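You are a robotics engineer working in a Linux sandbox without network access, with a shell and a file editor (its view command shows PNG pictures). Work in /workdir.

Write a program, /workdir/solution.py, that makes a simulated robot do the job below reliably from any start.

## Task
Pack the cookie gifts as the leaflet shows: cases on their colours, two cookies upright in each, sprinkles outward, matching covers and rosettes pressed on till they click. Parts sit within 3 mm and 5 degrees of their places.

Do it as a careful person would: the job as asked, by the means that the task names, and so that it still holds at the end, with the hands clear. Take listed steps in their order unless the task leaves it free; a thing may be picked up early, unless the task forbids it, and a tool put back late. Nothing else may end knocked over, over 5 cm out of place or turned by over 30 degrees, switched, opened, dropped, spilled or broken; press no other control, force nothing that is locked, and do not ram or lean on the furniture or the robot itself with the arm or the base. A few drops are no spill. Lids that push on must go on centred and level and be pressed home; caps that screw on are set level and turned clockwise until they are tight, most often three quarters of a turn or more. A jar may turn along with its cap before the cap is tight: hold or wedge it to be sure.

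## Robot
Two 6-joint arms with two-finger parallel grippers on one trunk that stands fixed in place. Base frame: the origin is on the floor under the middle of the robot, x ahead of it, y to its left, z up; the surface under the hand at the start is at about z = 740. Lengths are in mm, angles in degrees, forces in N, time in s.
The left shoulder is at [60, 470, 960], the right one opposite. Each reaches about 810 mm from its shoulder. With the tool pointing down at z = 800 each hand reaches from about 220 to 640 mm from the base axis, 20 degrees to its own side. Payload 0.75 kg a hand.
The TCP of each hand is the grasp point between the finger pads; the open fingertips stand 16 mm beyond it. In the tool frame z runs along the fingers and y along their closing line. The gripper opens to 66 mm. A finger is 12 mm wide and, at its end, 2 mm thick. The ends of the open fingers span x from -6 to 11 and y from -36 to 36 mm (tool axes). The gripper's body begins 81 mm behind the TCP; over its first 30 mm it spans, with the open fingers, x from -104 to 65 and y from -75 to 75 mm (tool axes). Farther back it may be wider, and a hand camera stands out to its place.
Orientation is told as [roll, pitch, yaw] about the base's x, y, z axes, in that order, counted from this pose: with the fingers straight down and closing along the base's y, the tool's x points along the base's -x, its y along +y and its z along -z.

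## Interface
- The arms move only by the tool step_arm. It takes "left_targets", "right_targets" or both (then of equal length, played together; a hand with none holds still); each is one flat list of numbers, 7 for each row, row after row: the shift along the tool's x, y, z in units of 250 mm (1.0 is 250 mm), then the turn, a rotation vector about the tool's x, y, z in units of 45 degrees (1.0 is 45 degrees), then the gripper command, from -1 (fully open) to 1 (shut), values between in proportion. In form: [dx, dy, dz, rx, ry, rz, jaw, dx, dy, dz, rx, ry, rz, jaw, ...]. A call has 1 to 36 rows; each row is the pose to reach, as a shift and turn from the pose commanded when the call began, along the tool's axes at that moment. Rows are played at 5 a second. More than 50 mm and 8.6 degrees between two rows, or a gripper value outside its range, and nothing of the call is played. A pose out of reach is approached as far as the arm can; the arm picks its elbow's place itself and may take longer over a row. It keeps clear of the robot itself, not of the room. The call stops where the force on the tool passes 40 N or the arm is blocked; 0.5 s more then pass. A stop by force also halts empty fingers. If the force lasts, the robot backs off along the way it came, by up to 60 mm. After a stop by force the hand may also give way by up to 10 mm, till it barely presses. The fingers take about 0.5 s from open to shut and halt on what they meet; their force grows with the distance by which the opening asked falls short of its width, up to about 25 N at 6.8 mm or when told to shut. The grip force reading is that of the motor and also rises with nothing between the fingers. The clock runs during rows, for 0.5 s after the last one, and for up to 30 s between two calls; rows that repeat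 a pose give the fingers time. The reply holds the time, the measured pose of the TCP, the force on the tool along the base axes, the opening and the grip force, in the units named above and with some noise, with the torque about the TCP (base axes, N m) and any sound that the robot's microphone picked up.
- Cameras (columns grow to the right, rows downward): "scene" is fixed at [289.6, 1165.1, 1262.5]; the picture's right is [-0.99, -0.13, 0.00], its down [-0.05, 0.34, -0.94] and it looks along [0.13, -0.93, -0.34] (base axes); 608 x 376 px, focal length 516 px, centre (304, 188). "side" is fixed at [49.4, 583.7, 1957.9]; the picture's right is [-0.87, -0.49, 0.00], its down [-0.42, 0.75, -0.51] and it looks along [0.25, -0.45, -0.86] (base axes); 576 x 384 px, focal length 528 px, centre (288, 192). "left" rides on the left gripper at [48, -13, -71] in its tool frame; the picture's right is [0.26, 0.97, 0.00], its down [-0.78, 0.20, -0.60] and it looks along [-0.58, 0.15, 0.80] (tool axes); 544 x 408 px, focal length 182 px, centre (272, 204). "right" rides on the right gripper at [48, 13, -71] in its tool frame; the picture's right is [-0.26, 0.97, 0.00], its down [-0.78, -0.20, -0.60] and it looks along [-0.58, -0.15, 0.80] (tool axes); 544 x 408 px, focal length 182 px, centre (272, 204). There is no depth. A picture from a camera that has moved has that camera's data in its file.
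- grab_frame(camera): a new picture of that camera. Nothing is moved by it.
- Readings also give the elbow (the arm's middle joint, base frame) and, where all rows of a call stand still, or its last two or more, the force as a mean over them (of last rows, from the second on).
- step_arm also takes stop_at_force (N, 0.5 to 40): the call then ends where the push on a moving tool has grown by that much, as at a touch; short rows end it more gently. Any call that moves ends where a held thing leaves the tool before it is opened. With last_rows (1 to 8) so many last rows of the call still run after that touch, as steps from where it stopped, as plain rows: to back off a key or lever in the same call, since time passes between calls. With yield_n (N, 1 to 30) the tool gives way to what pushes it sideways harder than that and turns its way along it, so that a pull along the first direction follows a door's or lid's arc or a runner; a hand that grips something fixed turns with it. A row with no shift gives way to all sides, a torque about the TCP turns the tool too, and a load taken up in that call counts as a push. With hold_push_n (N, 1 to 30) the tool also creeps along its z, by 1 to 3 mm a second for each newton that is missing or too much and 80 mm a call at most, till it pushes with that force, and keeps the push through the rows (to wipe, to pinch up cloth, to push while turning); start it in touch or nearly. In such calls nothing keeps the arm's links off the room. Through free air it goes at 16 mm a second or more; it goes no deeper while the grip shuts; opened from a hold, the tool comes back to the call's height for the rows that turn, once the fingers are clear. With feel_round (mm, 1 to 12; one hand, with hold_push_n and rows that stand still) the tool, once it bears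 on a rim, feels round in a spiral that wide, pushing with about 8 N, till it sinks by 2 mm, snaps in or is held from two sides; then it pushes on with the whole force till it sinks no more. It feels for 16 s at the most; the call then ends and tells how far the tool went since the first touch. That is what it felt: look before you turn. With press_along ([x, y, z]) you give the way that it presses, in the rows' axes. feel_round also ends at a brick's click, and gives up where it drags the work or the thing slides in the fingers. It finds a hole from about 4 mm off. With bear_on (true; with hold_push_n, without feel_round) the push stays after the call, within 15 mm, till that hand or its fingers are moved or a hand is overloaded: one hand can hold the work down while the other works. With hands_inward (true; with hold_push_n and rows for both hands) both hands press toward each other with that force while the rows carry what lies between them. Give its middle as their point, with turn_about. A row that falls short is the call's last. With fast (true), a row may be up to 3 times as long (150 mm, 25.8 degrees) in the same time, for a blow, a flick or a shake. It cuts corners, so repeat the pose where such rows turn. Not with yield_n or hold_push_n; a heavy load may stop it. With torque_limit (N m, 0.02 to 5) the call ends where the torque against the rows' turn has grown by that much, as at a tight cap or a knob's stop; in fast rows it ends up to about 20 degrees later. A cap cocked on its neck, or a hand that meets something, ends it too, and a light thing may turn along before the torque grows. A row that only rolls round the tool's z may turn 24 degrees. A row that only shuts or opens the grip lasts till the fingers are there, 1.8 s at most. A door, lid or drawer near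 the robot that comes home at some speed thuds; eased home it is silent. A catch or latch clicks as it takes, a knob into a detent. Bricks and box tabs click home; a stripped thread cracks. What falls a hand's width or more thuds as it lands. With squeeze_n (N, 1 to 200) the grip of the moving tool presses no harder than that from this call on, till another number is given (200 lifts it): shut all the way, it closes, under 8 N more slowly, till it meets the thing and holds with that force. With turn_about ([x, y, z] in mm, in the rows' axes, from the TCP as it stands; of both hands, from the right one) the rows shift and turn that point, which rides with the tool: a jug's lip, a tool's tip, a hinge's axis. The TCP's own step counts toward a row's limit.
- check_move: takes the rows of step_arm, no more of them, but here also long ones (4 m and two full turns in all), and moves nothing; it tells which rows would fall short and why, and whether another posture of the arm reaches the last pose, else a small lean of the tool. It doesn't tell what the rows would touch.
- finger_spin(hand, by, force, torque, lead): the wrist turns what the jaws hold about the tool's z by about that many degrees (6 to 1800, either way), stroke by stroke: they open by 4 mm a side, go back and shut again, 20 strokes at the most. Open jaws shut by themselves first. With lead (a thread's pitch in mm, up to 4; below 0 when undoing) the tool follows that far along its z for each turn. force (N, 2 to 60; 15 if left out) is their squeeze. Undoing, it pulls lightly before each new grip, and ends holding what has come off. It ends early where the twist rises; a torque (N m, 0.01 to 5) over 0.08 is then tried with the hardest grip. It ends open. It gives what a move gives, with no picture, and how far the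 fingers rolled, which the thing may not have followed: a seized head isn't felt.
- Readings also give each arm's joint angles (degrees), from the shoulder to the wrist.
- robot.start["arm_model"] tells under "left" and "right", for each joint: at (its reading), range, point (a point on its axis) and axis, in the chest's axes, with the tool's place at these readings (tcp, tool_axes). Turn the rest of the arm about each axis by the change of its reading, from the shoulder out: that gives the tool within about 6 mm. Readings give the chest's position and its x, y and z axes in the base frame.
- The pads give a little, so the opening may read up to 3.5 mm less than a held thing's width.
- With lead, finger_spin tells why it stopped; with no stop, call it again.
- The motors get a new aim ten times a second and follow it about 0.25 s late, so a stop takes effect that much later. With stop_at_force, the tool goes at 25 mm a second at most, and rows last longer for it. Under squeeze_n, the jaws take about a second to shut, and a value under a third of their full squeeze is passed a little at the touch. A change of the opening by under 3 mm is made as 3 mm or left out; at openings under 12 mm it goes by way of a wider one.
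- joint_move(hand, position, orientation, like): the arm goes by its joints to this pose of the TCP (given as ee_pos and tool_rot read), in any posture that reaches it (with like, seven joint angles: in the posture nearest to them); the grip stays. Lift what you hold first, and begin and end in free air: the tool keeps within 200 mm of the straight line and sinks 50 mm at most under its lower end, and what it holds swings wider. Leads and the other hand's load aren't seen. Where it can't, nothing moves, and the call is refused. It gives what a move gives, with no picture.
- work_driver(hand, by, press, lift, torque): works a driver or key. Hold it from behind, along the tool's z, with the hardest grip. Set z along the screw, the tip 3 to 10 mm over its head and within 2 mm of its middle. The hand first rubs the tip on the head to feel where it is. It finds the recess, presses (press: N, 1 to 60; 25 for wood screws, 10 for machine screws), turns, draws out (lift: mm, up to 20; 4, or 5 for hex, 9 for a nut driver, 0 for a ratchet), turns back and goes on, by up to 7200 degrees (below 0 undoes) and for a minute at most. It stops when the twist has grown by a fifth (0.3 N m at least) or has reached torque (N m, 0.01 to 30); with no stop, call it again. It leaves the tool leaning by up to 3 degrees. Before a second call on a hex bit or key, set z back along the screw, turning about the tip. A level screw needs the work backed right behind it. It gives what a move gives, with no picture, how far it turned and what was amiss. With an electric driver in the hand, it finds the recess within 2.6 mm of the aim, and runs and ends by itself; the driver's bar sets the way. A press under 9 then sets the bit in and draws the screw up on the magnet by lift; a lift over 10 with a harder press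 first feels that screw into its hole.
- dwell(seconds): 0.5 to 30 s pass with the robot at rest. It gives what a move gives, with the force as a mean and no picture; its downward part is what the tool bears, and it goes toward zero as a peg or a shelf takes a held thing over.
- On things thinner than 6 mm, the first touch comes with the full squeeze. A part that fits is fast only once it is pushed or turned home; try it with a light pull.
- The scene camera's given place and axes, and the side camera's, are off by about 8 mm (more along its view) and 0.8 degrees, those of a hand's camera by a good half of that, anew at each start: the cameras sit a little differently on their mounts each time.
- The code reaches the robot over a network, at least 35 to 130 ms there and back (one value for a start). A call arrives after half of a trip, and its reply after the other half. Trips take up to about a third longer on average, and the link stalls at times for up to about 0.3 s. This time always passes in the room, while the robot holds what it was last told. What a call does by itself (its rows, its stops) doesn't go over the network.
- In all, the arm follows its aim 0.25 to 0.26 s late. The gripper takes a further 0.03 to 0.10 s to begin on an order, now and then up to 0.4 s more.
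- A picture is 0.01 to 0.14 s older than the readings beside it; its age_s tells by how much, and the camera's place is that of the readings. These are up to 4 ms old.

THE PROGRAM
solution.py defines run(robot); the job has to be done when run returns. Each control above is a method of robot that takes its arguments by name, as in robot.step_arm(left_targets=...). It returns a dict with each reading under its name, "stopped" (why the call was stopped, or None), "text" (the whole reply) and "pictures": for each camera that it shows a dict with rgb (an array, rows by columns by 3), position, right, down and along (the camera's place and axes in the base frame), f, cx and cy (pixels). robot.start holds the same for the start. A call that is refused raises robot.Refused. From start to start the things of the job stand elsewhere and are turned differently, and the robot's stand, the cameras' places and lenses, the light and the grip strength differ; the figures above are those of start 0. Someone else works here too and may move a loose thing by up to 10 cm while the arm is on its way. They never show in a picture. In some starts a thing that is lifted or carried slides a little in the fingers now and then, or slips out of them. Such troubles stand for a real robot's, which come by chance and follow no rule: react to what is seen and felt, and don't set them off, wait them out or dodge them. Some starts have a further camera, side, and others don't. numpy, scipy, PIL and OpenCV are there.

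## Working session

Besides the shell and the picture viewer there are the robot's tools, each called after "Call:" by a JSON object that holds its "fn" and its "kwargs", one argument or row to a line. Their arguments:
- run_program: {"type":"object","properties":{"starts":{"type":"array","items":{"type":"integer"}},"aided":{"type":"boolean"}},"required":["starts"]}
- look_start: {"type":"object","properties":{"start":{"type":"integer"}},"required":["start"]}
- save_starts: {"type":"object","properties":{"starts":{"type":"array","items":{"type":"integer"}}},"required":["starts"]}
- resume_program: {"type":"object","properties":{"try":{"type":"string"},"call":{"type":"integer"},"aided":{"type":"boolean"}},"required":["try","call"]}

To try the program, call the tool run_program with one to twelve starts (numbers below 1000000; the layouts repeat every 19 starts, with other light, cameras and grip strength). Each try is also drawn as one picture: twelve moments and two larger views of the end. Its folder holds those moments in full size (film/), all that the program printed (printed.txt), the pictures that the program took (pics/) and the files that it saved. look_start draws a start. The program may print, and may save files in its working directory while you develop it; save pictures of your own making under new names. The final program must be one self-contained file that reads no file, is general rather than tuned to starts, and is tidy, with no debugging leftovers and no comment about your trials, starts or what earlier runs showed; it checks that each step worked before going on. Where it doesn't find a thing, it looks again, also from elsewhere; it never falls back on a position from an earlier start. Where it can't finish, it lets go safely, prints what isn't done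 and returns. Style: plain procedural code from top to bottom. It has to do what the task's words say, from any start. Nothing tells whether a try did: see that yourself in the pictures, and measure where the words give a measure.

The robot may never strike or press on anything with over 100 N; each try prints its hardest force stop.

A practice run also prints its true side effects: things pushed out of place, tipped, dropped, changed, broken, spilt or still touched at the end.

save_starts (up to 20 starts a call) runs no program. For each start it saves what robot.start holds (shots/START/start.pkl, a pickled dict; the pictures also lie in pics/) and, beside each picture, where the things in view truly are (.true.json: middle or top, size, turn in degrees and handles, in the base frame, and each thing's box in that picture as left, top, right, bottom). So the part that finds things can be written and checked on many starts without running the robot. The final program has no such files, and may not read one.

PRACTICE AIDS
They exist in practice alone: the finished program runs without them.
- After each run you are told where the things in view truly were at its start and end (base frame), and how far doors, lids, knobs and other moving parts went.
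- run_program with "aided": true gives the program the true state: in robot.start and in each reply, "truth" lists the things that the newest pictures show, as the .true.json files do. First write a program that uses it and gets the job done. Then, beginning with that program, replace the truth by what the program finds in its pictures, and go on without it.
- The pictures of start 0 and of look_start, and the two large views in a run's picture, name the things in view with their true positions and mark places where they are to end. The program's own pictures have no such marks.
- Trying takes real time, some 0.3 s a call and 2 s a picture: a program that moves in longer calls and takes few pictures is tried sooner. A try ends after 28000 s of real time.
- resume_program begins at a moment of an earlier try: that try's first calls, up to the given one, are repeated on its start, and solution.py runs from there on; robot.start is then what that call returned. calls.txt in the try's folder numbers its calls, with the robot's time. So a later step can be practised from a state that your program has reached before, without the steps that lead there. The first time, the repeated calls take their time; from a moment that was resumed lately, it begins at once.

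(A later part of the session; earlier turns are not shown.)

```bash
cd /workdir && cat src/j_task.py
```

```text
# ---------------------------------------------------------------- drawing the stand within reach of both hands

def crowding(route, thing):
    """By how much the stand, along this route, comes nearer to a thing than is safe."""
    body = box_points((-145, -42, 5), (145, 42, 15), 24)
    safe = min(18, distance_to(carry(route[0], body), [thing]) - 3)
    return max(safe - distance_to(np.concatenate([carry(T, body) for T in route]), [thing]), 0)


def in_the_way(route):
    return [t for t in of_kind(*LOOSE) if not t["base"] and crowding(route, t) > 0]


def stand_route(goal, slack):
    """Poses along which the stand slides to the goal (x, y, yaw), past the racks and past as much else as may be."""
    stand, routes = THINGS["stand"], []
    start = np.r_[stand["pose"][:2, 3], yaw_of(stand["pose"])]
    end = np.r_[goal[:2], start[2] + wrap(goal[2] - start[2])]
    if norm((end - start)[:2]) < slack[0] and abs(end[2] - start[2]) < slack[1]:
        return []
    for along, aside, turned in itertools.product((0, 0.5, 1), (0, -45, 45, -90, 90), (0, 0.5, 1)):
        corner = start + (end - start) * (along, 0, turned) + (0, aside, 0)
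        legs = [np.linspace(a, b, int(norm((b - a) * (1, 1, 2.5)) / 15) + 2)
                for a, b in ((start, corner), (corner, end))]
        route = [level(x, y, BOARD_Z, yaw) for x, y, yaw in np.concatenate([legs[0], legs[1][1:]])]
        cost = len(route) + 10 * sum(crowding(route, t) for t in of_kind("rack"))
        routes.append((cost + 15 * len(in_the_way(route)), len(routes), route))
    return min(routes)[2]


def handles():
    """Where the stand can be held, as (thing, grasp): by a wall between its empty pockets, else by a gift."""
    stand = THINGS["stand"]
    gifts = [t for t in family(stand) if t["kind"] == "cover"] or [t for t in family(stand) if t["kind"] == "case"]
    if gifts:
        return [(gift, grasp) for gift in gifts for _, grasp in true_grasps(gift["kind"])]
    return [(stand, grasp_at(GRIP_Z["stand"], turn, lean, x=x))
            for x, turn, lean in itertools.product((-46, 46), (-90, 90), range(-30, 31, 5))]


def slide_stand(route):
    """Slides the stand along the route, as far as one hand can."""
    stand, ways = THINGS["stand"], []
    for hand, (handle, grasp) in itertools.product(HANDS, handles()):
        hold = inv(stand["pose"]) @ handle["pose"] @ grasp
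        costs = np.array([effort(hand, T @ hold) for T in route] + [np.inf])
        count = int(np.argmax(costs > 18))
        cost = 180 - tilt_of(grasp) + 0.2 * abs(hold[0, 3]) + costs[:count].max(initial=0) - 100 * count
        ways.append((cost, len(ways), hand, handle, grasp, hold, count))
    for _, _, hand, handle, grasp, hold, count in sorted(ways):
        if count > 1 and all(room_for_body(T @ hold) > 8 for T in route[:count]):
            say('SLIDE', hand, handle['name'], 'lean %.0f' % (180 - tilt_of(grasp)), count, len(route))  #dbg
            if not grip(hand, handle, grasp):
                raise Trouble(f"the fingers missed the {handle['name']}")
            stand.update(held=inv(tool_pose(hand)) @ stand["pose"], hand=hand)
            path = [shift(z=stand["pose"][2, 3] - BOARD_Z - 2) @ T @ inv(stand["held"]) for T in route[1:count]]
            move(hand, *path, stride=20, free=False)
            lag = untwist(inv(tool_pose(hand)) @ path[-1])  #dbg
            r = move(hand, shift(*(path[-1] - tool_pose(hand))[:2, 3]) @ path[-1], stride=20, free=False)
            say('lag', lag.round(1))  #dbg
            say('slid', r[hand + '_ft_force'], untwist(inv(route[count - 1]) @ tool_pose(hand) @ stand['held']).round(1)); truth(handle, stand)  #dbg
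            return leave_on_board(hand, stand, RELEASE[handle["kind"]])
    raise Trouble("the stand is out of reach")


def move_stand(goal, slack):
    """Slides the stand to within slack (mm, degrees) of the goal, after taking aside what lies in its way."""
    for _ in range(12):
        route = stand_route(goal, slack)
        if not route:
            return
        blocking = in_the_way(route)
        say('ROUTE', len(route), [t['name'] for t in blocking])  #dbg
        if blocking:
            thing = min(blocking, key=lambda t: t["pose"][0, 3])
            sites = sites_for("case", thing["colour"]) if thing["kind"] == "case" else []
            with counted(thing):
                fetch(thing, [route[-1] @ seat for _, seat in sites], [dict(THINGS["stand"], pose=T) for T in route])
        else:
            slide_stand(route)
    raise Trouble("the stand does not come along")


def bring_stand():
    """Draws the stand to the middle of the board's front, where both hands reach all pockets."""
    yaw = yaw_of(THINGS["stand"]["pose"])
    move_stand(np.array([THINGS["board"]["pose"][0, 3] - BOARD_SIZE[0] / 2 + 50, 0, yaw + wrap(90 - yaw, 180)]), (22, 9))


# ---------------------------------------------------------------- the job

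PARTS = ("case", "cookie", "cookie", "cover", "rosette")    # of each gift, in the leaflet's order
GIFT_ORDER = ("pink", "teal", "red")                        # the middle gift is packed last


def gift(colour):
    """The parts of this gift that are in place."""
    return [t for case in of_kind("case") if case["colour"] == colour and case["base"] for t in family(case)]


def sites_for(kind, colour):
    """The sites (base, seat) for a part of this gift. In its seat a cookie's sprinkles face the case's wall."""
    if kind == "case":
        return [(THINGS["stand"], level(POCKET_X[colour], 0, POCKET_FLOOR, turn)) for turn in (0, 180)]
    case = THINGS[colour + " case"]
    if kind == "cookie":
        return vacant([(case, spin(z=turn) @ shift(0, SLOT_Y, SLOT_FLOOR)) for turn in (0, 180)])
    if kind == "cover":
        return [(case, level(0, 0, CASE_LEDGE, turn)) for turn in (0, 180)]
    return [(THINGS[colour + " cover"], level(0, 0, COVER_TOP, turn)) for turn in range(0, 360, 45)]


def spares(kind, colour):
    return [t for t in of_kind(kind) if t["colour"] in (None, colour) and root_of(t)["kind"] != "stand"]


def choose(kind, colour, sites):
    """The part to take next: one that has come to lie on something, else the one that is easiest to place."""
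    targets = [base["pose"] @ seat for base, seat in sites]

    def cost(thing):
        stray = not thing["base"] and thing["pose"][2, 3] > BOARD_Z + 3
        stock = len(family(root_of(thing))) if colour == GIFT_ORDER[-1] else 0
        return min(plan_placing(thing, thing["pose"], targets)[0], 200) - 30 * stock - 200 * stray + 80 * thing["tries"]

    if not spares(kind, colour):
        raise Trouble(f"there is no {kind} for the {colour} gift")
    return min(spares(kind, colour), key=cost)


def stand_up(disc):
    """Stands a fallen cookie in any slot that a slanting hand reaches, from where it can be taken by its faces."""
    lose(disc)
    find_lost()
    if disc["kind"] == "disc":
        sites = [site for colour in COLOURS if gift(colour) for site in sites_for("cookie", colour)]
        deliver(disc, [(case, seat @ inv(LYING)) for case, seat in sites])
        lose(disc)
        find_lost()


def pack(colour, count):
    """Sees to it that a gift has more than count parts."""
    if len(gift(colour)) > count:
        return
    bring_stand()
    kind = PARTS[count]
    sites = sites_for(kind, colour)
    if kind == "cookie":
        sites = [min(sites, key=lambda site: (site[0]["pose"] @ site[1])[0, 3])]    # far slots suit fallen cookies
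        for disc in of_kind("disc")[:1]:
            if disc["tries"] < 2 or not spares(kind, colour):
                with counted(disc):
                    stand_up(disc)
    thing = choose(kind, colour, sites)
    with counted(thing):
        deliver(thing, sites)


def persist(step, *arguments):
    """Carries out a step, with new tries when it goes wrong. Tells whether it got done."""
    for _ in range(7):
        try:
            for hand in HANDS if ROBOT["upset"] else ():
                free_hand(hand)
            find_lost()
            ROBOT["upset"] = False
            step(*arguments)
            return True
        except (Trouble, ROBOT["link"].Refused) as trouble:
            ROBOT["upset"] = True
            print(f"Trouble: {trouble}.")
            say('TROUBLE', trouble, ROBOT['heard'])  #dbg
    return False


def look_round():
    """Calibrates the robot and finds the things of the job."""
    THINGS.clear()
    views = survey()
    calibrate(views)
    find_all(views)
    if "stand" not in THINGS:
        raise Trouble("the job needs the stand")


def pack_all(first=0, last=15):
    stand = THINGS["stand"]
    home = WORK.setdefault('home', np.r_[stand["pose"][:2, 3], yaw_of(stand["pose"])])
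    for k, (count, colour) in list(enumerate(itertools.product(range(len(PARTS)), GIFT_ORDER)))[first:last]:
        say('=====', k, PARTS[count], colour); snap(k)  #dbg
        if len(gift(colour)) == count:
            persist(pack, colour, count)
    if last < 15: return  #dbg
    say('===== 15'); snap(15)  #dbg
    if not persist(move_stand, home, (30, 18)):
        print("Not done: the stand is not back at its place.")


WORK = {}  #dbg


def run(robot):
    start_arms(robot)
    if persist(look_round):
        pack_all()
    for hand in HANDS:
        persist(park, hand)
    for colour in COLOURS:
        lacking = PARTS[len(gift(colour)):]
        print(f"Not done: the {colour} gift lacks its {', '.join(lacking)}." if lacking else f"The {colour} gift is packed.")
```

```bash
cd /workdir && cat src/i_handling.py
```

```text
# ---------------------------------------------------------------- taking and placing things

COOKIE_JAW = 6.9                                    # holds a cookie with a quarter of the force that breaks it
# Heights over its seat: a held thing clears the gifts beside it, and it is about to touch the seat's rim.
CLEAR_Z = {"case": 40.0, "cookie": 64.0, "disc": 62.0, "cover": 64.0, "rosette": 40.0}
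ENTRY_Z = {"case": 12.0, "cookie": 25.0, "disc": 19.0, "cover": 12.0, "rosette": 9.0}
RELEASE = dict(OPENING, cookie=14.0, rosette=46.0)
PUSH_AT = {"cover": (COVER_TOP, 24.0), "rosette": (15.0, 0.0)}      # height of its top, opening of the fingers
LEAST_WIDTH = {"case": 39.0, "cookie": 7.4, "disc": 46.0, "cover": 41.0, "rosette": 27.0, "stand": 14.0}
SQUEEZE = {"case": 13.0, "disc": 8.0, "cover": 17.0, "rosette": 22.0, "stand": 25.0}       # newtons
# How far a held thing may be off its expected pose, along and about its own axes.
HELD_SPREAD = {"case": (3, 0.3, 3, 0.15, 4, 0.4), "cookie": (3, 0.01, 0.01, 0.01, 1.5, 0.01),
               "disc": (3, 1, 3, 3, 5, 4), "cover": (3, 0.3, 3, 0.15, 4, 0.4), "rosette": (3, 0.6, 3, 0.7, 0.7, 0.7)}
PADS_GIVE = 1.0


def approach(hand, thing, grasp, opening):
    """Brings the fingers to a thing, looking at it on the way. Returns by how much they miss their place."""
    planned = thing["pose"]
    if thing["kind"] == "cookie":
        set_jaw(hand, 0, squeeze_n=200)             # the gripper counts its steps from here
    set_jaw(hand, opening)
    travel(hand, planned @ grasp @ shift(z=-STEP_BACK))
    for back in (STEP_BACK, 26):
        if back < STEP_BACK:
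            move(hand, thing["pose"] @ grasp @ shift(z=-back), stride=12)
        view = look(hand)
        seen = locate_part([view], thing)
        if not seen:
            search(root_of(thing), [view])
        far, turned = apart(planned, thing["pose"])
        if far > 12 or turned > 25:
            raise Trouble(f"the {thing['name']} has moved")
        if thing["kind"] == "cookie" and sprinkles_side(view, thing) < -0.03:
            thing["pose"] = thing["pose"] @ spin(z=180)
            raise Trouble(f"the {thing['name']} faces the other way")
        if not seen:
            travel(hand, thing["pose"] @ grasp @ shift(z=-STEP_BACK))
            set_jaw(hand, opening)
    if abs(grasp[2, 1]) > 0.2:                      # rolled fingers have little room beside the thing
        settle(hand, thing["pose"] @ shift(z=14) @ grasp, TIPS[:3, 3], 1.0)
    e = settle(hand, thing["pose"] @ grasp, TIPS[:3, 3], 1.0)
    say('at grasp', e)  #dbg
    return norm(e)


def grip(hand, thing, grasp):
    """Closes the fingers on a thing. Tells whether they hold it."""
    if approach(hand, thing, grasp, OPENING[thing["kind"]]) > 4:
        return False
    if thing["kind"] == "cookie":
        set_jaw(hand, COOKIE_JAW)
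    else:
        set_jaw(hand, 0, squeeze_n=SQUEEZE[thing["kind"]])
    say('closed', ARM[hand]['width'], ARM[hand]['grip'])  #dbg
    return holds(hand, thing)


def holds(hand, thing):
    return ARM[hand]["grip"] > 2 and LEAST_WIDTH[thing["kind"]] < ARM[hand]["width"] < WIDTH[thing["kind"]] + 4


def squeezed(thing, width):
    """The thing's shape in the grip: cases and covers give across their width."""
    form = thing["shape"]
    if thing["kind"] not in ("case", "cover"):
        return form
    by_lip = thing["kind"] == "case" and width < CASE_LIP[1]
    scale = min((width + PADS_GIVE) / (CASE_LIP[1] if by_lip else WIDTH[thing["kind"]]), 1)
    return dict(form, points=form["points"] * (1, scale, 1), solids=form["solids"] / (1, scale, 1, 1))


def slips(thing, tool):
    """Other poses that a held thing may have slid or swung to."""
    place, grip = thing["pose"], carry(tool, TIPS[:3, 3])
    if thing["kind"] == "cookie":
        return [place @ shift(x) for x in (-2.5, 2.5)]
    return [pose(grip - (0, 0, slid), swung * tool[:3, 1]) @ shift(*-grip) @ place
            for slid in (0, 4, 8, -4) for swung in ((0,) if thing["kind"] == "rosette" else (0, -9, 9))]


def find_held(hand, thing):
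    """Looks at how the thing sits in the fingers, where it can only slide and swing. Returns the view."""
    if not holds(hand, thing):
        raise Trouble(f"the {thing['name']} is no longer in the fingers")
    view = look(hand)
    thing["pose"] = view_tool(view) @ squared(thing, thing["held"])
    if thing["kind"] == "cookie":
        form = cookie_end_shape(np.sign((inv(thing["pose"]) @ view_camera(view))[0, 3]))
    else:
        form = squeezed(thing, ARM[hand]["width"])
    model, how = dict(thing, shape=form), dict(reach=4.5, spread=HELD_SPREAD[thing["kind"]])
    fit = best_fit([view], model, [(thing["pose"], ANY_WAY)], **how)
    if fit["share"] < 0.65:
        restarts = [(place, ANY_WAY) for place in slips(thing, view_tool(view))]
        fit = max(fit, best_fit([view], model, restarts, **how), key=lambda f: f["share"] - 0.08 * (f is not fit))
    say('held', untwist(inv(thing['pose'])@fit['pose']).round(1), 'share %.2f col %.2f n %d'%(fit['share'],fit['colour'],fit['seen']), 'w', ARM[hand]['width'])  #dbg
    thing["doubts"] = thing["doubts"] + 1 if fit["share"] < 0.45 else 0
    if not thing["doubts"]:
        thing.update(pose=fit["pose"], held=inv(view_tool(view)) @ fit["pose"])
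    return view


def pick(hand, thing, grasp):
    if not grip(hand, thing, grasp):
        lose(thing)
        raise Trouble(f"the fingers missed the {thing['name']}")
    ROBOT["heard"] = ""
    thing.update(held=squared(thing, inv(tool_pose(hand)) @ thing["pose"]), base=None, hand=hand, doubts=0)
    move(hand, raised(hand, tool_pose(hand), tool_pose(hand)[2, 3] + 30), stride=8)
    find_held(hand, thing)


def let_go(hand, thing, opening):
    """Opens the fingers, draws them back and returns a view of the thing."""
    held = thing.pop("held")
    if thing["kind"] not in ("case", "cookie"):
        relax(hand)
    relocate(thing, tool_pose(hand) @ held)
    set_jaw(hand, opening)
    for _ in range(3):
        if ARM[hand]["width"] < opening - 5:        # the fingertips are caught beside the thing
            say('CAUGHT', ARM[hand]['width'])  #dbg
            set_jaw(hand, ARM[hand]["width"] - 4)
            move(hand, shift(z=3) @ tool_pose(hand), stride=3, free=False)
            set_jaw(hand, opening)
    move(hand, tool_pose(hand) @ shift(z=-STEP_BACK), stride=12)
    return look(hand)


def leave_on_board(hand, thing, opening):
    """Lets go of a thing on the board, and finds where it has come to rest."""
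    view = let_go(hand, thing, opening)
    relocate(thing, level(*thing["pose"][:2, 3], BOARD_Z, yaw_of(thing["pose"])))
    thing["free"] = FLAT
    if not locate([view], thing):
        search(thing, [view])


def set_down(hand, thing, spot):
    """Puts the held thing on a free spot; from a little higher if it may hang askew."""
    travel(hand, shift(z=18) @ spot @ inv(thing["held"]), thing)
    find_held(hand, thing)
    move(hand, shift(z=8 if thing["doubts"] else -0.5) @ spot @ inv(thing["held"]), stride=5, free=False)
    leave_on_board(hand, thing, RELEASE[thing["kind"]])


def shove(case, hand, touch, stroke):
    approach(hand, case, touch, 0)
    r = move(hand, shift(*stroke) @ case["pose"] @ touch, stride=8, free=False)
    say('shoved', r[hand + '_ft_force'])  #dbg
    case.update(held=inv(tool_pose(hand)) @ shift(*(SHOVE * unit(stroke))) @ case["pose"], hand=hand)
    leave_on_board(hand, case, 0)


def fetch(thing, targets, keep_clear):
    """Brings a thing to a free spot and returns True; a case that no safe grasp reaches is only shoved nearer."""
    ways = cheapest_grasps(thing, rough_grasps(thing["kind"]), OPENING[thing["kind"]])
    if thing["kind"] == "case" and thing["pose"][2, 3] < BOARD_Z + 4 and all(w[0] > LAST_RESORT for w in ways):
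        plan = plan_shoving(thing)
        if plan:
            say('SHOVE', thing['name'], thing['pose'][:2, 3], plan[0], 'lean %.0f' % (180 - tilt_of(plan[1])), plan[2])  #dbg
            shove(thing, *plan)
            return False
    hand, grasp, spot = plan_fetching(thing, ways, targets, keep_clear)
    say('FETCH', thing['name'], hand, 'cost %.0f lean %.0f' % (ways[0][0], 180 - tilt_of(grasp)), spot[:2, 3], round(yaw_of(spot)))  #dbg
    pick(hand, thing, grasp)
    set_down(hand, thing, spot)
    return True


def lookouts(hand, thing, base, seat):
    """Tool poses beside and over the seat; first those from which the held thing hides the least of the base."""
    form, view, ways = assembly(base), look(hand), []
    near = norm(form["points"][:, :2] - seat[:2, 3]) < 60
    for x, y in itertools.product((0, -25, 25, -50, 50), (0, -60, 60)):
        place = base["pose"] @ shift(x, y, CLEAR_Z[thing["kind"]]) @ seat
        T = place @ inv(thing["held"])
        if reachable(hand, T) and room_for_body(T) > 8 and distance_to(carry(place, bulk(thing)), others(thing)) > 7:
            view["q"] = inverse(hand, T) - ARM[hand]["offset"]
            solids = blockers(view, others(thing, *family(base)) + [dict(thing, pose=place)])
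            seen = near[outline(view, form, inv(view_camera(view)) @ base["pose"], solids)[0]].sum()
            ways.append((0.3 * np.hypot(x, y) + effort(hand, T @ shift(z=STEP_BACK / 2)) - seen, len(ways), T))
    say('lookouts', len(ways), [round(-w[0]) for w in sorted(ways)[:3] if w[0] < 1e9])  #dbg
    return [T for _, _, T in sorted(ways)]


def off_seat(hand, thing, base, seat):
    """How the held thing lies from its seat, in the base's axes, both seen in one picture."""
    view = find_held(hand, thing)
    fitted = THINGS[base["base"]] if base["kind"] == "cover" else base
    before = untwist(inv(base["pose"] @ seat) @ thing["pose"]).round(1)  #dbg
    accept(fitted, best_fit([view], fitted, [(fitted["pose"], FLAT)], reach=2, spread=(0.3, 0.3, 0.3, 0, 0, 0.15)))
    say('  OFF', before, untwist(inv(base["pose"] @ seat) @ thing["pose"]).round(1)); truth(thing, base)  #dbg
    return untwist(shift(*-seat[:3, 3]) @ inv(base["pose"]) @ thing["pose"] @ inv(seat) @ shift(*seat[:3, 3]))


def line_up(hand, thing, base, seat):
    """Holds the thing just over the rim of its seat. Tells whether that worked."""
    for _ in range(4):
        goal = shift(z=ENTRY_Z[thing["kind"]]) @ base["pose"] @ seat @ inv(thing["held"])
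        e = settle(hand, goal, thing["held"][:3, 3])
        say('settled', e)  #dbg
        off = off_seat(hand, thing, base, seat)
        if thing["doubts"] > 1 and thing["kind"] != "cookie":
            raise Trouble(f"the {thing['name']} sits askew in the fingers")
        if norm(off[:2]) < 0.7 and abs(off[5]) < 1.2 and abs(off[4]) < 2:
            break
    return norm(off[:2]) < 2.5 and norm(off[3:]) < 4


def clicked():
    return "click" in ROBOT["heard"] or "snap" in ROBOT["heard"]


def press_home(hand, goal):
    """Presses straight down, ever harder, until the catch clicks."""
    with contextlib.suppress(Trouble):              # a stop by force ends the pressing
        move(hand, goal, stride=4, free=False)
        aim = inverse(hand, ARM[hand]["aim"])
        levers = np.degrees(numeric_jacobian(lambda q: forward(hand, q)[2:3, 3], ARM[hand]["q"])[1][0]) / 1000
        for force in range(4, 33, 4):
            if clicked() or (force > 8 and tool_pose(hand)[2, 3] > goal[2, 3] + 6):
                break
            r = play(hand, [aim - SOFTNESS * levers * (force - 2), aim - SOFTNESS * levers * force])
            say('press', force, r[hand + '_ft_force'], (tool_pose(hand)[:3, 3] - goal[:3, 3]).round(1), ROBOT['heard'])  #dbg
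    return clicked()


def lower(hand, thing, base, seat):
    """Lowers the held thing into its seat. Tells whether it went in."""
    kind = thing["kind"]
    goal = base["pose"] @ seat @ inv(thing["held"])
    move(hand, shift(z=CLEAR_Z[kind]) @ goal, shift(z=ENTRY_Z[kind] + 8) @ goal, stride=15)
    if not line_up(hand, thing, base, seat):
        return False
    goal = shift(*(base["pose"] @ seat - tool_pose(hand) @ thing["held"])[:3, 3]) @ tool_pose(hand)
    if kind in PUSH_AT and press_home(hand, goal):
        return True
    if kind not in PUSH_AT:
        low = carry(inv(base["pose"]) @ goal, finger_points(ARM[hand]["width"]))[:, 2].min()
        spare = max(STAND_TOP + 0.5 - low, -0.5) if kind == "case" else -0.5
        say('spare', spare)  #dbg
        move(hand, shift(z=min(spare, 3)) @ goal, stride=4, free=False)
    off = off_seat(hand, thing, base, seat)
    return off[2] < 8 if kind in ("cookie", "disc") else off[2] < 5.5 and abs(off[4]) < 5 and norm(off[:2]) < 3


def push_home(hand, thing):
    """Presses a cover or rosette that sits loose on its seat with the fingertips, from above."""
    height, opening = PUSH_AT[thing["kind"]]
    goals = [thing["pose"] @ level(0, 0, height, turn) @ spin(y=lean) @ shift(np.clip(-lean / 3, -6, 6)) @ DOWN @ inv(TIPS)
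             for lean in sorted(range(-30, 31, 3), key=abs) for turn in (90, -90, 0, 180)]
    goal = next((T for T in goals if effort(hand, T) < 20 and room_for_body(T) > 6), None)
    if goal is not None:
        set_jaw(hand, opening)
        move(hand, shift(z=30) @ goal, stride=15)
        settle(hand, shift(z=5) @ goal, carry(inv(goal) @ thing["pose"], (0, 0, height)), 1.0)
        press_home(hand, goal)
        move(hand, shift(z=30) @ tool_pose(hand), stride=10, free=False)
    return clicked()


def leave_seated(hand, thing, base, seat):
    """Lets go of a thing in its seat, and checks that it stays there."""
    loose = thing["kind"] in PUSH_AT and not clicked()
    thing.update(base=None if loose else base["name"], free=FLAT)
    view = let_go(hand, thing, RELEASE[thing["kind"]])
    thing.update(pose=base["pose"] @ seat, base=base["name"])
    fit = best_fit([view], thing, [(thing["pose"], ANY_WAY)], reach=4, spread=(3, 3, 3, 4, 4, 4))
    far, turned = apart(thing["pose"], fit["pose"])
    say('PLACED', thing['name'], untwist(inv(thing["pose"]) @ fit["pose"]).round(1), 'share %.2f col %.2f n %d'%(fit['share'],fit['colour'],fit['seen'])); truth(thing, base)  #dbg
    if thing["kind"] not in PUSH_AT and (fit["share"] < 0.4 or fit["score"] < 0.95 or far > 4.5 or turned > 7):
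        lose(thing)
        raise Trouble(f"the {thing['name']} does not sit right")
    locate_part([view], thing)
    if loose:
        thing["base"] = None
        if not push_home(hand, thing):
            lose(thing)
            raise Trouble(f"the {thing['name']} does not click")
        thing["base"] = base["name"]


def insert(hand, thing, base, seat):
    """Brings the held thing to its seat, with a few tries from different sides."""
    planned = base["pose"]
    for lookout in lookouts(hand, thing, base, seat)[:4]:
        travel(hand, lookout, thing)
        view = find_held(hand, thing)
        if not locate_part([view], base):
            search(root_of(base), [view])
        elif apart(planned, base["pose"])[0] < 25:
            if lower(hand, thing, base, seat):
                return leave_seated(hand, thing, base, seat)
            say('NOT HOME'); truth(thing, base)  #dbg
            clear = (base["pose"] @ seat @ inv(thing["held"]))[2, 3] + CLEAR_Z[thing["kind"]]
            move(hand, raised(hand, tool_pose(hand), clear), stride=8, free=False)
        if apart(planned, base["pose"])[0] >= 25:
            raise Trouble(f"the {base['name']} has moved")
    raise Trouble(f"the {thing['name']} does not go into its place")


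def deliver(thing, sites):
    """Brings a thing to one of the sites (base, seat), by way of a free spot if it lies awkwardly."""
    ready = thing["kind"] not in LOOSE
    for _ in range(5):
        targets = [base["pose"] @ seat for base, seat in sites]
        cost, hand, grasp, k = plan_placing(thing, thing["pose"], targets)
        if hand and (ready or (cost < 45 and thing["free"] == FLAT)):
            say('DELIVER', thing['name'], hand, 'lean %.0f cost %.0f' % (180 - tilt_of(grasp), cost))  #dbg
            pick(hand, thing, grasp)
            return insert(hand, thing, *sites[k])
        if ready:
            break
        ready = fetch(thing, targets, [])
    raise Trouble(f"the {thing['name']} is out of reach")


def vacant(sites):
    """Those of the sites in which no cookie stands."""
    return [(base, seat) for base, seat in sites
            if all(apart(base["pose"] @ seat, t["pose"])[0] > 10 for t in family(base)[1:])]


def lay_aside(hand, thing):
    """Sets the held thing down on the nearest free spot."""
    for spot, room in free_spots(thing, []):
        T = spot @ inv(thing["held"])
        if room > 15 and effort(hand, T) < 20 and room_for_hand(T, OPENING[thing["kind"]], others(thing)) > 5:
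            return set_down(hand, thing, spot)
    raise Trouble(f"there is no room for the {thing['name']}")


def put_back(hand, cookie):
    """Puts the held cookie back into a rack, or else aside."""
    sites = vacant([(rack, seat @ spin(z=turn)) for rack in of_kind("rack") for seat in RACK_SEATS for turn in (0, 180)])
    costs = [effort(hand, rack["pose"] @ seat @ inv(cookie["held"])) for rack, seat in sites]
    if cookie["tries"] > 3 or min(costs, default=np.inf) == np.inf:
        return lay_aside(hand, cookie)
    with counted(cookie):
        insert(hand, cookie, *sites[np.argmin(costs)])


def free_hand(hand):
    """Gets a hand empty and up after a step went wrong."""
    thing = load_of(hand)
    if not thing:
        pass
    elif thing["kind"] == "stand":
        leave_on_board(hand, thing, OPEN if ARM[hand]["width"] > 30 else RELEASE["stand"])
    elif not holds(hand, thing):
        thing["pose"] = tool_pose(hand) @ thing.pop("held")
        say('DROPPED', thing['name'], thing['pose'][:3, 3])  #dbg
        lose(thing)
    elif thing["kind"] == "cookie":
        put_back(hand, thing)
    else:
        lay_aside(hand, thing)
    if tool_pose(hand)[2, 3] < HIGH_Z - 5:
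        set_jaw(hand, ARM[hand]["width"] + 12)
        move(hand, raised(hand, tool_pose(hand), HIGH_Z), stride=15, free=False)
```

```bash
cd /workdir && cat src/a_geometry.py src/b_arm.py src/c_shapes.py
```

```text
"""Packs three cookie gifts: cases, cookies, covers and rosettes, in the leaflet's order.

Lengths are in mm and angles in degrees. A pose is a 4 x 4 matrix in the base frame.
"""
import contextlib
import itertools

import cv2
import numpy as np
from scipy.spatial import ConvexHull
from scipy.spatial.transform import Rotation


# ---------------------------------------------------------------- geometry

def pose(position=(0, 0, 0), turn=(0, 0, 0)):
    """The pose with this position and this rotation vector."""
    T = np.eye(4)
    T[:3, :3] = cv2.Rodrigues(np.radians(np.array(turn, float)))[0]
    T[:3, 3] = position
    return T


def shift(x=0.0, y=0.0, z=0.0):
    return pose((x, y, z))


def spin(x=0.0, y=0.0, z=0.0):
    return pose(turn=(x, y, z))


def twist(step):
    return pose(step[:3], step[3:6])


def untwist(T):
    return np.r_[T[:3, 3], Rotation.from_matrix(T[:3, :3]).as_rotvec(degrees=True)]


def inv(T):
    U = np.eye(4)
    U[:3, :3] = T[:3, :3].T
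    U[:3, 3] = -T[:3, :3].T @ T[:3, 3]
    return U


def carry(T, points):
    return np.asarray(points, float) @ T[:3, :3].T + T[:3, 3]


def norm(v):
    return np.linalg.norm(v, axis=-1)


def unit(v):
    return v / (norm(v)[..., None] + 1e-12)


def apart(A, B):
    """Distance and angle between two poses."""
    d = untwist(inv(A) @ B)
    return norm(d[:3]), norm(d[3:])


def yaw_of(T):
    return np.degrees(np.arctan2(T[1, 0], T[0, 0]))


def tilt_of(T):
    return np.degrees(np.arccos(np.clip(T[2, 2], -1, 1)))


def level(x, y, z, yaw):
    return pose((x, y, z), (0, 0, yaw))


def wrap(angle, period=360):
    return (angle + period / 2) % period - period / 2


def numeric_jacobian(function, x, step=0.01):
    value = function(x)
    return value, np.array([(function(x + step * e) - value) / step for e in np.eye(len(x))]).T


# ---------------------------------------------------------------- arms

HANDS = ("left", "right")
SIDE = {"left": 1.0, "right": -1.0}
SHOULDER = {hand: np.array([60.0, 470.0 * SIDE[hand], 960.0]) for hand in HANDS}
UPPER_ARM, ELBOW_BEND = np.hypot(60, 300), np.degrees(np.arctan2(60, 300))
FOREARM, HAND_LENGTH = 300.0, 199.7
REACH = 594.0                                       # shoulder to wrist, with some bend left
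JOINT_LOW = np.array([-135, -100, 15, -110, 12, -158])
JOINT_HIGH = np.array([135, 68, 172, 110, 121, 158])
JOINT_SPARE = np.array([20, 2, 4, 25, 8, 14])       # what plans leave unused of each joint's range
DOWN = spin(y=180)                                  # fingers down, closing along the base's y
OPEN = 66.0
SOFTNESS = 0.15                                     # degrees that a joint gives for each N m

ROBOT = {}
ARM = {}


class Trouble(Exception):
    """A step that did not work out."""


def forward(hand, q):
    """The tool's pose at these joint angles."""
    upper = shift(*SHOULDER[hand]) @ spin(z=q[0]) @ spin(y=q[1])
    wrist = upper @ pose((60, 0, 300), (0, q[2], 0)) @ pose((0, 0, FOREARM), (0, 0, q[3]))
    return wrist @ spin(y=q[4]) @ pose((0, 0, HAND_LENGTH), (0, 0, q[5]))


def wrist_of(T):
    return T[:3, 3] - HAND_LENGTH * T[:3, 2]


def inverse(hand, T):
    """The joint angles for a pose; the arm is taken as straight if it is too far."""
    d = wrist_of(T) - SHOULDER[hand]
    span = min(norm(d), UPPER_ARM + FOREARM - 0.01)
    bend = np.arccos((span ** 2 - UPPER_ARM ** 2 - FOREARM ** 2) / (2 * UPPER_ARM * FOREARM))
    rise = np.arccos((UPPER_ARM ** 2 + span ** 2 - FOREARM ** 2) / (2 * UPPER_ARM * span))
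    q = np.degrees([np.arctan2(d[1], d[0]), np.arctan2(norm(d[:2]), d[2]) - rise, bend])
    q += [0, -ELBOW_BEND, ELBOW_BEND]
    M = inv(spin(z=q[0]) @ spin(y=q[1] + q[2])) @ T
    wrist = [np.arctan2(M[1, 2], M[0, 2]), np.arccos(np.clip(M[2, 2], -1, 1)), np.arctan2(M[2, 1], -M[2, 0])]
    return np.r_[q, np.degrees(wrist)]


def reachable(hand, T, spare=0):
    if norm(wrist_of(T) - SHOULDER[hand]) > REACH + 11 * spare:
        return False
    q = inverse(hand, T) - ARM[hand]["offset"]
    return bool(np.all(q > JOINT_LOW - spare * JOINT_SPARE) and np.all(q < JOINT_HIGH + spare * JOINT_SPARE))


def take_readings(reply):
    ROBOT["heard"] += str(reply.get("heard", ""))
    for hand in HANDS:
        T = shift(*reply[hand + "_ee_pos"])
        T[:3, :3] = Rotation.from_euler("xyz", reply[hand + "_tool_rot"], degrees=True).as_matrix()
        ARM[hand].update(q=inverse(hand, T @ DOWN), width=float(reply[hand + "_width"]),
                         grip=float(reply[hand + "_grip_force"]))
    return reply


def tool_pose(hand):
    """Where the tool truly is: the motors' readings with the calibrated offsets."""
    return forward(hand, ARM[hand]["q"] + ARM[hand]["offset"])


def joint_lag(hand, q):
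    """By how much an aim has to lead each joint: for its load, and for its friction."""
    upper, fore = np.sin(np.radians([q[1] + ELBOW_BEND, q[1] + q[2]]))
    out = np.sin(np.radians(q[1] + q[2] + q[4]))
    load = upper + 0.8 * fore + 0.15 * out
    sag = np.array([0.0, -0.85 * load, -0.43 * fore, 0.0, 0.45 * out, 0.0])
    return sag + ARM[hand]["sag"], np.array([0.12, 0.06 + 0.54 * abs(load), 0.37, 0.07, 0.17, 0.13])


def restate_aim(hand):
    """Commands the present pose outright, so that the pose that rows count from is known."""
    arm = ARM[hand]
    T = forward(hand, arm["q"] + joint_lag(hand, arm["q"])[0])
    angles = Rotation.from_matrix((T @ DOWN)[:3, :3]).as_euler("xyz", degrees=True)
    take_readings(ROBOT["link"].joint_move(hand=hand, position=T[:3, 3].tolist(), orientation=angles.tolist()))
    arm["aim"] = T


def play(hand, aims, **options):
    """Plays joint aims as rows of step_arm. Returns the last reply."""
    arm = ARM[hand]
    poses, last = [], inverse(hand, arm["aim"])
    for q in aims:
        far, turned = apart(forward(hand, last), forward(hand, q))
        parts = int(max(far / 46, turned / 8.0)) + 1
        poses += [forward(hand, last + (q - last) * (k + 1) / parts) for k in range(parts)]
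        last = q
    for first in range(0, len(poses), 36):
        batch = poses[first:first + 36]
        rows = [np.r_[untwist(inv(arm["aim"]) @ T) / np.repeat([250, 45], 3), 1 - 2 * arm["jaw"] / OPEN]
                for T in batch]
        reply = take_readings(ROBOT["link"].step_arm(**{hand + "_targets": np.ravel(rows).tolist()}, **options))
        arm["aim"] = batch[-1]
        if reply["stopped"]:
            arm["aim"] = forward(hand, arm["q"])
            restate_aim(hand)
            raise Trouble(reply["stopped"])
        if "short by" in reply["text"]:
            say('SHORT', reply['text'][reply['text'].find('short by') - 60:][:100])  #dbg
            restate_aim(hand)
    return reply


def path_to(hand, start, goal, stride):
    """Joint angles along a straight line of the wrist, slow at both ends."""
    A, B = forward(hand, start), forward(hand, goal)
    far, turned = apart(A, B)
    count = int(1.25 * max(far / stride, max(turned, abs(goal[5] - start[5])) / 7.0)) + 1
    path = []
    for t in np.arange(1, count + 1) / count:
        t = (t + t * t * (3 - 2 * t)) / 2
        axis = unit(A[:3, 2] * (1 - t) + B[:3, 2] * t)
        across = unit(np.cross([0.0, 1.0, 0.0], axis))
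        T = np.eye(4)
        T[:3] = np.c_[across, np.cross(axis, across), axis,
                      wrist_of(A) * (1 - t) + wrist_of(B) * t + HAND_LENGTH * axis]
        path.append(np.r_[inverse(hand, T)[:5], start[5] * (1 - t) + goal[5] * t])
    return path


def path_through(hand, goals, stride):
    path = [ARM[hand]["q"]]
    for goal in goals:
        path += path_to(hand, path[-1], inverse(hand, goal) - ARM[hand]["offset"], stride)
    return path


def move(hand, *goals, stride=38.0, free=True, **options):
    """Moves the tool through true poses; each joint's aim leads by what its friction takes."""
    if free and not reachable(hand, goals[-1], spare=1):
        raise Trouble("a pose is out of reach")
    arm, path, aims = ARM[hand], path_through(hand, goals, stride), []
    way, last = np.zeros(6), path[0]
    for q in path[1:]:
        moving = abs(q - last) > 0.05
        way, last = np.where(moving, np.sign(q - last), way), np.where(moving, q, last)
        sag, friction = joint_lag(hand, q)
        aims.append(q + sag + way * friction)
    reply = play(hand, aims + aims[-1:], **options)
    if free:
        short = path[-1] - arm["q"]
        arm["sag"] += 0.12 * short * (way * (path[-1] - path[0]) > 0.5) * (abs(short) < 1.0)
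    return reply


def settle(hand, goal, point, tolerance=0.5):
    """Brings a point of the tool to its place in the goal pose. The wrist, which sticks least, does the rest."""
    arm = ARM[hand]

    def miss(q):
        T = forward(hand, q + arm["offset"])
        return np.r_[carry(goal, point) - carry(T, point), 0.5 * untwist(goal @ inv(T))[5]]

    for _ in range(3):
        move(hand, goal, stride=10)
        if norm(miss(arm["q"])[:2]) < 2.5 and abs(miss(arm["q"])[2]) < 1.5:
            break
    aim = np.r_[(arm["q"] + joint_lag(hand, arm["q"])[0])[:3], inverse(hand, arm["aim"])[3:]]
    for attempt in range(4):
        error, slopes = numeric_jacobian(lambda q: miss(q)[[0, 1, 3]], arm["q"])
        if norm(error) < tolerance and attempt > 0:
            break
        step = np.clip(-np.linalg.solve(slopes[:, 3:], error), -1.5, 1.5)
        sag, friction = (part[3:] for part in joint_lag(hand, arm["q"]))
        lead = aim[3:] - arm["q"][3:] - sag
        slack = np.sign(step) * np.clip(np.sign(step) * lead, friction, friction + 0.25)
        aim[3:] = arm["q"][3:] + sag + step + np.where(abs(step) > 0.08, slack, 0)
        play(hand, [aim, aim])
    return miss(arm["q"])[:3]


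def relax(hand):
    """Takes the aim back to where the tool is, so that it pushes no more."""
    play(hand, [ARM[hand]["q"] + joint_lag(hand, ARM[hand]["q"])[0]])


def set_jaw(hand, opening, **options):
    ARM[hand]["jaw"] = float(np.clip(opening, 0, OPEN))
    return play(hand, [inverse(hand, ARM[hand]["aim"])], **options)


def start_arms(robot):
    ROBOT.update(link=robot, heard="", upset=False)
    for hand in HANDS:
        ARM[hand] = dict(offset=np.zeros(6), sag=np.zeros(6), gain=np.ones(3), jaw=OPEN)
    take_readings(robot.start)
    for hand in HANDS:
        ARM[hand]["given_mount"] = inv(tool_pose(hand)) @ camera_pose(robot.start["pictures"][hand])
        ARM[hand]["mount"] = ARM[hand]["given_mount"]
        restate_aim(hand)


def camera_pose(picture):
    T = shift(*picture["position"])
    T[:3, :3] = Rotation.from_matrix(np.c_[picture["right"], picture["down"], picture["along"]]).as_matrix()
    return T


# ---------------------------------------------------------------- what the things look like
# A shape has edge points, convex solids that hide what is behind them, and coloured patches
# on its top. Its origin is the middle of its underside, and x is its long axis.

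COLOURS = ("pink", "red", "teal")
TABLE_Z, BOARD_Z = 740.0, 748.0
BOARD_SIZE = (340.0, 860.0)
POCKET_X = {"pink": -92.0, "red": 0.0, "teal": 92.0}
POCKET_FLOOR, STAND_TOP = 12.0, 19.8
CASE_LEDGE, CASE_DIVIDER, CASE_TOP, SLOT_Y, SLOT_FLOOR = 16.1, 19.5, 24.0, 13.5, 3.0
CASE_LIP, COVER_TOP = (64.9, 45.3), 47.5
COOKIE_RADIUS, RACK_PITCH = 27.0, 36.0
RACK_SEATS = [shift(0, slot * RACK_PITCH, 5) for slot in (-1, 0, 1)]
# A cookie that has fallen is called a disc; this is the cookie's frame in the disc's.
LYING = shift(-COOKIE_RADIUS, 0, 4) @ spin(y=90) @ spin(z=-90)

# How red, green and blue rise across an edge toward its inner side; "any" takes every change.
CONTRAST = {"white": (0, .5, .5), "dark": (-.33, -.33, -.33), "wood": (.8, 0, -.8), "teal": (-1, .6, .4),
            "red": (1, -1, 0), "pink": (.2, -1, .8), "gold": (.5, 0, -1), "icing": (-.4, .4, .7),
            "any": (0, 0, 0)}


def line(a, b, inward, contrast, spacing=3.5):
    a, b = np.array(a, float), np.array(b, float)
    count = max(2, round(norm(b - a) / spacing))
    return [np.r_[a + (b - a) * (k + 0.7) / (count + 0.4), unit(b - a), inward, CONTRAST[contrast]]
            for k in range(count)]


def rectangle(length, width, z, contrast, inward=1, x=0.0, y=0.0, spacing=3.5):
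    a, b, edges = length / 2, width / 2, []
    for s in (-1, 1):
        edges += line((x - a, y + s * b, z), (x + a, y + s * b, z), (0, -s * inward, 0), contrast, spacing)
        edges += line((x + s * a, y - b, z), (x + s * a, y + b, z), (-s * inward, 0, 0), contrast, spacing)
    return edges


def circle(radius, z, contrast, count):
    rays = [np.array([np.cos(a), np.sin(a), 0]) for a in np.arange(count) * 2 * np.pi / count]
    return [np.r_[radius * r + (0, 0, z), -r[1], r[0], 0, -r, CONTRAST[contrast]] for r in rays]


def rounded(place, radius, angles, contrast):
    """Points of a surface that curves about the place's y; they are edges only where seen at a graze."""
    rays = [(place @ spin(y=-angle))[:3, 0] for angle in angles]
    return [np.r_[place[:3, 3] + radius * ray, 0, 0, 0, -ray, CONTRAST[contrast]] for ray in rays]


def box(length, width, bottom, top, x=0.0, y=0.0):
    return np.array(list(itertools.product((x - length / 2, x + length / 2), (y - width / 2, y + width / 2),
                                           (bottom, top))))


def walls(outer, inner, bottom, top, x=0.0):
    thick, middle = np.subtract(outer, inner) / 2, np.add(outer, inner) / 4
    return ([box(outer[0], thick[1], bottom, top, x, s * middle[1]) for s in (-1, 1)]
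            + [box(thick[0], outer[1], bottom, top, x + s * middle[0]) for s in (-1, 1)])


def patches(colour, z, xs, ys):
    return [(colour, z, x, y) for x in xs for y in ys]


def shape(edges, solids=(), marks=(), period=180):
    edges = np.array(edges)
    corners = np.concatenate([edges[:, :3], *solids])
    planes = [np.resize(np.unique(ConvexHull(s).equations.round(6), axis=0), (12, 4)) for s in solids]
    return dict(points=edges[:, :3], along=edges[:, 3:6], inward=edges[:, 6:9], contrast=edges[:, 9:],
                solids=np.reshape(planes, (-1, 12, 4)), patches=marks, period=period,
                low=corners.min(0), high=corners.max(0))


def board_shape():
    return shape(rectangle(*BOARD_SIZE, 0, "wood", spacing=10), [box(*BOARD_SIZE, -8, 0)])


def stand_shape():
    edges = rectangle(290, 84, STAND_TOP, "any", spacing=6) + rectangle(290, 84, 0, "dark", spacing=6)
    solids, marks = [box(290, 84, 0, POCKET_FLOOR)], []
    for colour, x in POCKET_X.items():
        edges += rectangle(73.1, 53.4, STAND_TOP, "any", x=x, spacing=4.5)
        edges += rectangle(70.6, 51, POCKET_FLOOR + 0.7, colour, x=x, spacing=4.5)
        solids += walls((106, 84), (73.1, 53.4), 0, STAND_TOP, x)
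        marks += patches(colour, 14, (x - 30, x, x + 30), (-20, 0, 20))
        marks += patches("wood", STAND_TOP, (x - 43, x, x + 43), (-33, 33))
    return shape(edges, solids, marks, 360)


def case_shape(colour):
    body, lip, hollow = (70.7, 50.8), CASE_LIP, (58, 38.1)
    edges = rectangle(*lip, CASE_TOP, "white") + rectangle(*hollow, CASE_TOP, "white", -1)
    edges += rectangle(*body, CASE_LEDGE, "any", spacing=5) + rectangle(*body, 0, "any", spacing=5)
    for s in (-1, 1):
        edges += line((-27, 7.9 * s, CASE_DIVIDER), (27, 7.9 * s, CASE_DIVIDER), (0, -s, 0), "white")
        for t in (-1, 1):
            corner = (s * body[0] / 2, t * body[1] / 2)
            edges += line((*corner, 0), (*corner, CASE_LEDGE), (-s, -t, 0), "any", 5)
    solids = walls(body, hollow, 0, CASE_LEDGE) + walls(lip, hollow, 0, CASE_TOP)
    solids += [box(58, 15.8, 0, CASE_DIVIDER), box(58, 38, 0, SLOT_FLOOR)]
    xs = (-24, -12, 0, 12, 24)
    marks = patches("white", 20, xs, (-4, 4)) + patches("white", 24, xs, (-21, 21))
    marks += patches("white", 24, (-31, 31), (-14, 0, 14)) + patches(colour, 20, xs, (-13.5, 13.5))
    marks += patches(colour, 17, xs, (-24.5, 24.5)) + patches(colour, 17, (-34.5, 34.5), (-14, 0, 14))
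    return shape(edges, solids, marks)


def cover_shape(colour):
    a, b, rim = 35.5, 25.6, 8.6
    edges = circle(3, COVER_TOP + 4.5, "white", 10)
    for s in (-1, 1):
        edges += line((-a, 6 * s, COVER_TOP), (a, 6 * s, COVER_TOP), (0, -s, 0), colour)
        edges += line((s * a, -6, COVER_TOP), (s * a, 6, COVER_TOP), (-s, 0, 0), "any", 2)
        for z, up in ((0, 1), (rim, -1)):
            edges += line((-a, s * b, z), (a, s * b, z), (0, 0, up), colour, 4.5)
        for t in (-1, 1):
            edges += line((s * a, 6 * t, rim), (s * a, 6 * t, COVER_TOP), (0, -t, 0), colour)
            for z, up in ((0, 1), (rim, -1)):
                edges += line((s * a, 7 * t, z), (s * a, b * t, z), (0, 0, up), colour)
    xs = (-31, -22, -13, 13, 22, 31)
    marks = patches(colour, 46, xs, (-3, 0, 3)) + patches("not " + colour, 46, xs, (-12, 12))
    marks += patches("white", 50, (0,), (-1, 0, 1))
    return shape(edges, [box(2 * a, 2 * b, 0, COVER_TOP)], marks)


def rack_shape(full=False):
    edges = rectangle(80, 110, 20, "any", spacing=5) + rectangle(80, 110, 0, "dark", spacing=5)
    marks = []
    for y in (-RACK_PITCH, 0, RACK_PITCH):
        edges += rectangle(56, 10, 20, "dark", y=y)
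        marks += patches("icing", 50, (-16, -8, 0, 8, 16), (y,)) if full else []
        marks += patches("wood", 20, (-35, 35), (y - 12, y + 12))
    return shape(edges, [box(80, 110, 0, 20)], marks)


def cookie_outline(frame):
    """Edges and solids of a cookie: five plain lobes below, five iced ones on top, its sprinkles toward +y."""
    middle, edges = frame @ shift(0, -1, COOKIE_RADIUS), []
    for lobe in (middle @ spin(y=around) @ shift(22.8) for around in range(18, 163, 36)):
        for y in (-2.1, -0.7, 0.7, 2.1):
            edges += rounded(lobe @ shift(y=y), 6.1, range(-70, 71, 10), "any")
        for rim in (lobe @ spin(y=angle) @ shift(6.1, y) for angle in range(-75, 76, 25) for y in (-3, 3)):
            edges.append(np.r_[rim[:3, 3], rim[:3, 2], -rim[:3, 0], CONTRAST["any"]])
    for around in range(196, 345, 4):
        wave = np.radians(10 * (around - 270))
        rim = middle @ spin(y=around) @ pose((26.5 + 1.1 * np.cos(wave), 0, 0), (0, 22 * np.sin(wave), 0)) @ spin(x=90)
        edges += rounded(rim @ shift(z=-3), 0.8, range(-90, 0, 10), "any")
        edges += rounded(rim @ shift(z=2.7), 0.8, range(0, 91, 10), "any")
    for y in (-3.2, 3.7):
        border = carry(middle, [(-26, y, 3.8), (-14, y, 1.2), (8, y, 6), (26, y, 6.5)])
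        edges += [e for a, b in zip(border, border[1:]) for e in line(a, b, frame[:3, 2], "icing", 2.5)]
    solids = [carry(middle @ spin(x=90), [e[:3] for z in (-half, half) for e in circle(radius, z, "any", 10)])
              for radius, half in ((26, 1.8), (22.5, 2.7))]
    return edges, solids


def cookie_shape():
    marks = patches("icing", 50, (-16, -8, 0, 8, 16), (-2, 0.5)) + patches("not icing", 50, (-12, 0, 12), (-12, 10))
    return shape(*cookie_outline(np.eye(4)), marks)


def disc_shape():
    marks = patches("icing", 7, (10,), (-20, -10, 0, 10, 20)) + patches("icing", 7, (17,), (-14, -5, 5, 14))
    marks += patches("icing", 7, (23,), (-6, 0, 6)) + patches("gold", 7, (-2,), (-22, -8, 8, 22))
    marks += patches("gold", 7, (-14,), (-17, 0, 17)) + patches("gold", 7, (-23,), (0,))
    for x, y, *_ in circle(33, 0, "any", 14):
        marks.append(("not icing" if x > 0 else "not gold", 5, x, y))
    return shape(*cookie_outline(LYING), marks, 360)


def cookie_end_shape(side):
    """The end of a cookie at this side of its x, where an iced lobe stands over a plain one."""
    edges = []
    for around, radius, contrast in ((18, 22.4, "wood"), (-18, 20.3 if side > 0 else 23.1, "icing")):
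        for y in np.linspace(-3, 1, 6):
            lobe = level(0, y, COOKIE_RADIUS, 90 - 90 * side) @ spin(y=around) @ shift(radius)
            edges += rounded(lobe, 6.1, range(-70, 71, 10), contrast)
    return shape(edges)


def rosette_shape():
    edges = circle(4, 14, "any", 14)
    for turn in range(0, 360, 45):
        for y in (-2.8, -0.9, 0.9, 2.8):
            edges += rounded(spin(z=turn) @ shift(15.4, y, 8), 2.6, range(-60, 61, 10), "gold")
        for s in (-1, 1):
            edges += line(*carry(spin(z=turn), [(15, 3.75 * s, 8), (18, 3.75 * s, 8), (0, -s, 0)]), "gold")
    hull = [e[:3] for e in circle(14, 0, "any", 5) + circle(12, 13.5, "any", 5)]
    marks = [("gold", 8, *e[:2]) for e in circle(12, 0, "any", 12) + circle(7, 0, "any", 6)]
    marks += [("not gold", 4, *e[:2]) for e in circle(24, 0, "any", 12)]
    return shape(edges, [np.array(hull)], marks, 45)


FINGER_EDGES = (((8.39, 0.21, 16.39), (2.96, 0.08, 16.15), (0, 0, -1)),
                ((-2.87, 0.48, 12.15), (-21.48, 5.62, -39.94), (1, 0, 0)),
                ((9.16, 4.53, 11.36), (16.2, 19.17, -22.88), (-1, 0, 0)),
                ((8.27, 0.71, -21.99), (9.45, 6.65, -40.72), (1, 0, 0)),
                ((1.77, 6.15, -55.92), (12.71, 7.67, -55.52), (0, 0, -1)),
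                ((-18.6, 7.77, -59.09), (-18.65, 7.8, -63.67), (1, 0, 0)))
FINGER_HULL = np.array([(-3.5, -0.3, 17), (9.5, -0.3, 17), (-3.5, 3.5, 17), (9.5, 3.5, 17),
                        (-34, 7, -66), (22, 7, -66), (-34, 44, -66), (29, 44, -66), (-9, 0.2, -22), (9, 0.2, -22)])
TIPS = shift(3, 0, 16)                              # the middle between the fingertips, in the tool's frame


def fingers_shape(width):
    """Both fingers at this opening, in the tool's frame."""
    edges, solids = [], []
    for s in (-1, 1):
        flip, half = np.array([1, s, 1]), np.array([0, width / 2, 0])
        for a, b, inward in FINGER_EDGES:
            edges += line((a + half) * flip, (b + half) * flip, inward, "dark", 1.2)
        solids.append((FINGER_HULL + half) * flip)
    return shape(edges), shape(edges, solids)["solids"]
```

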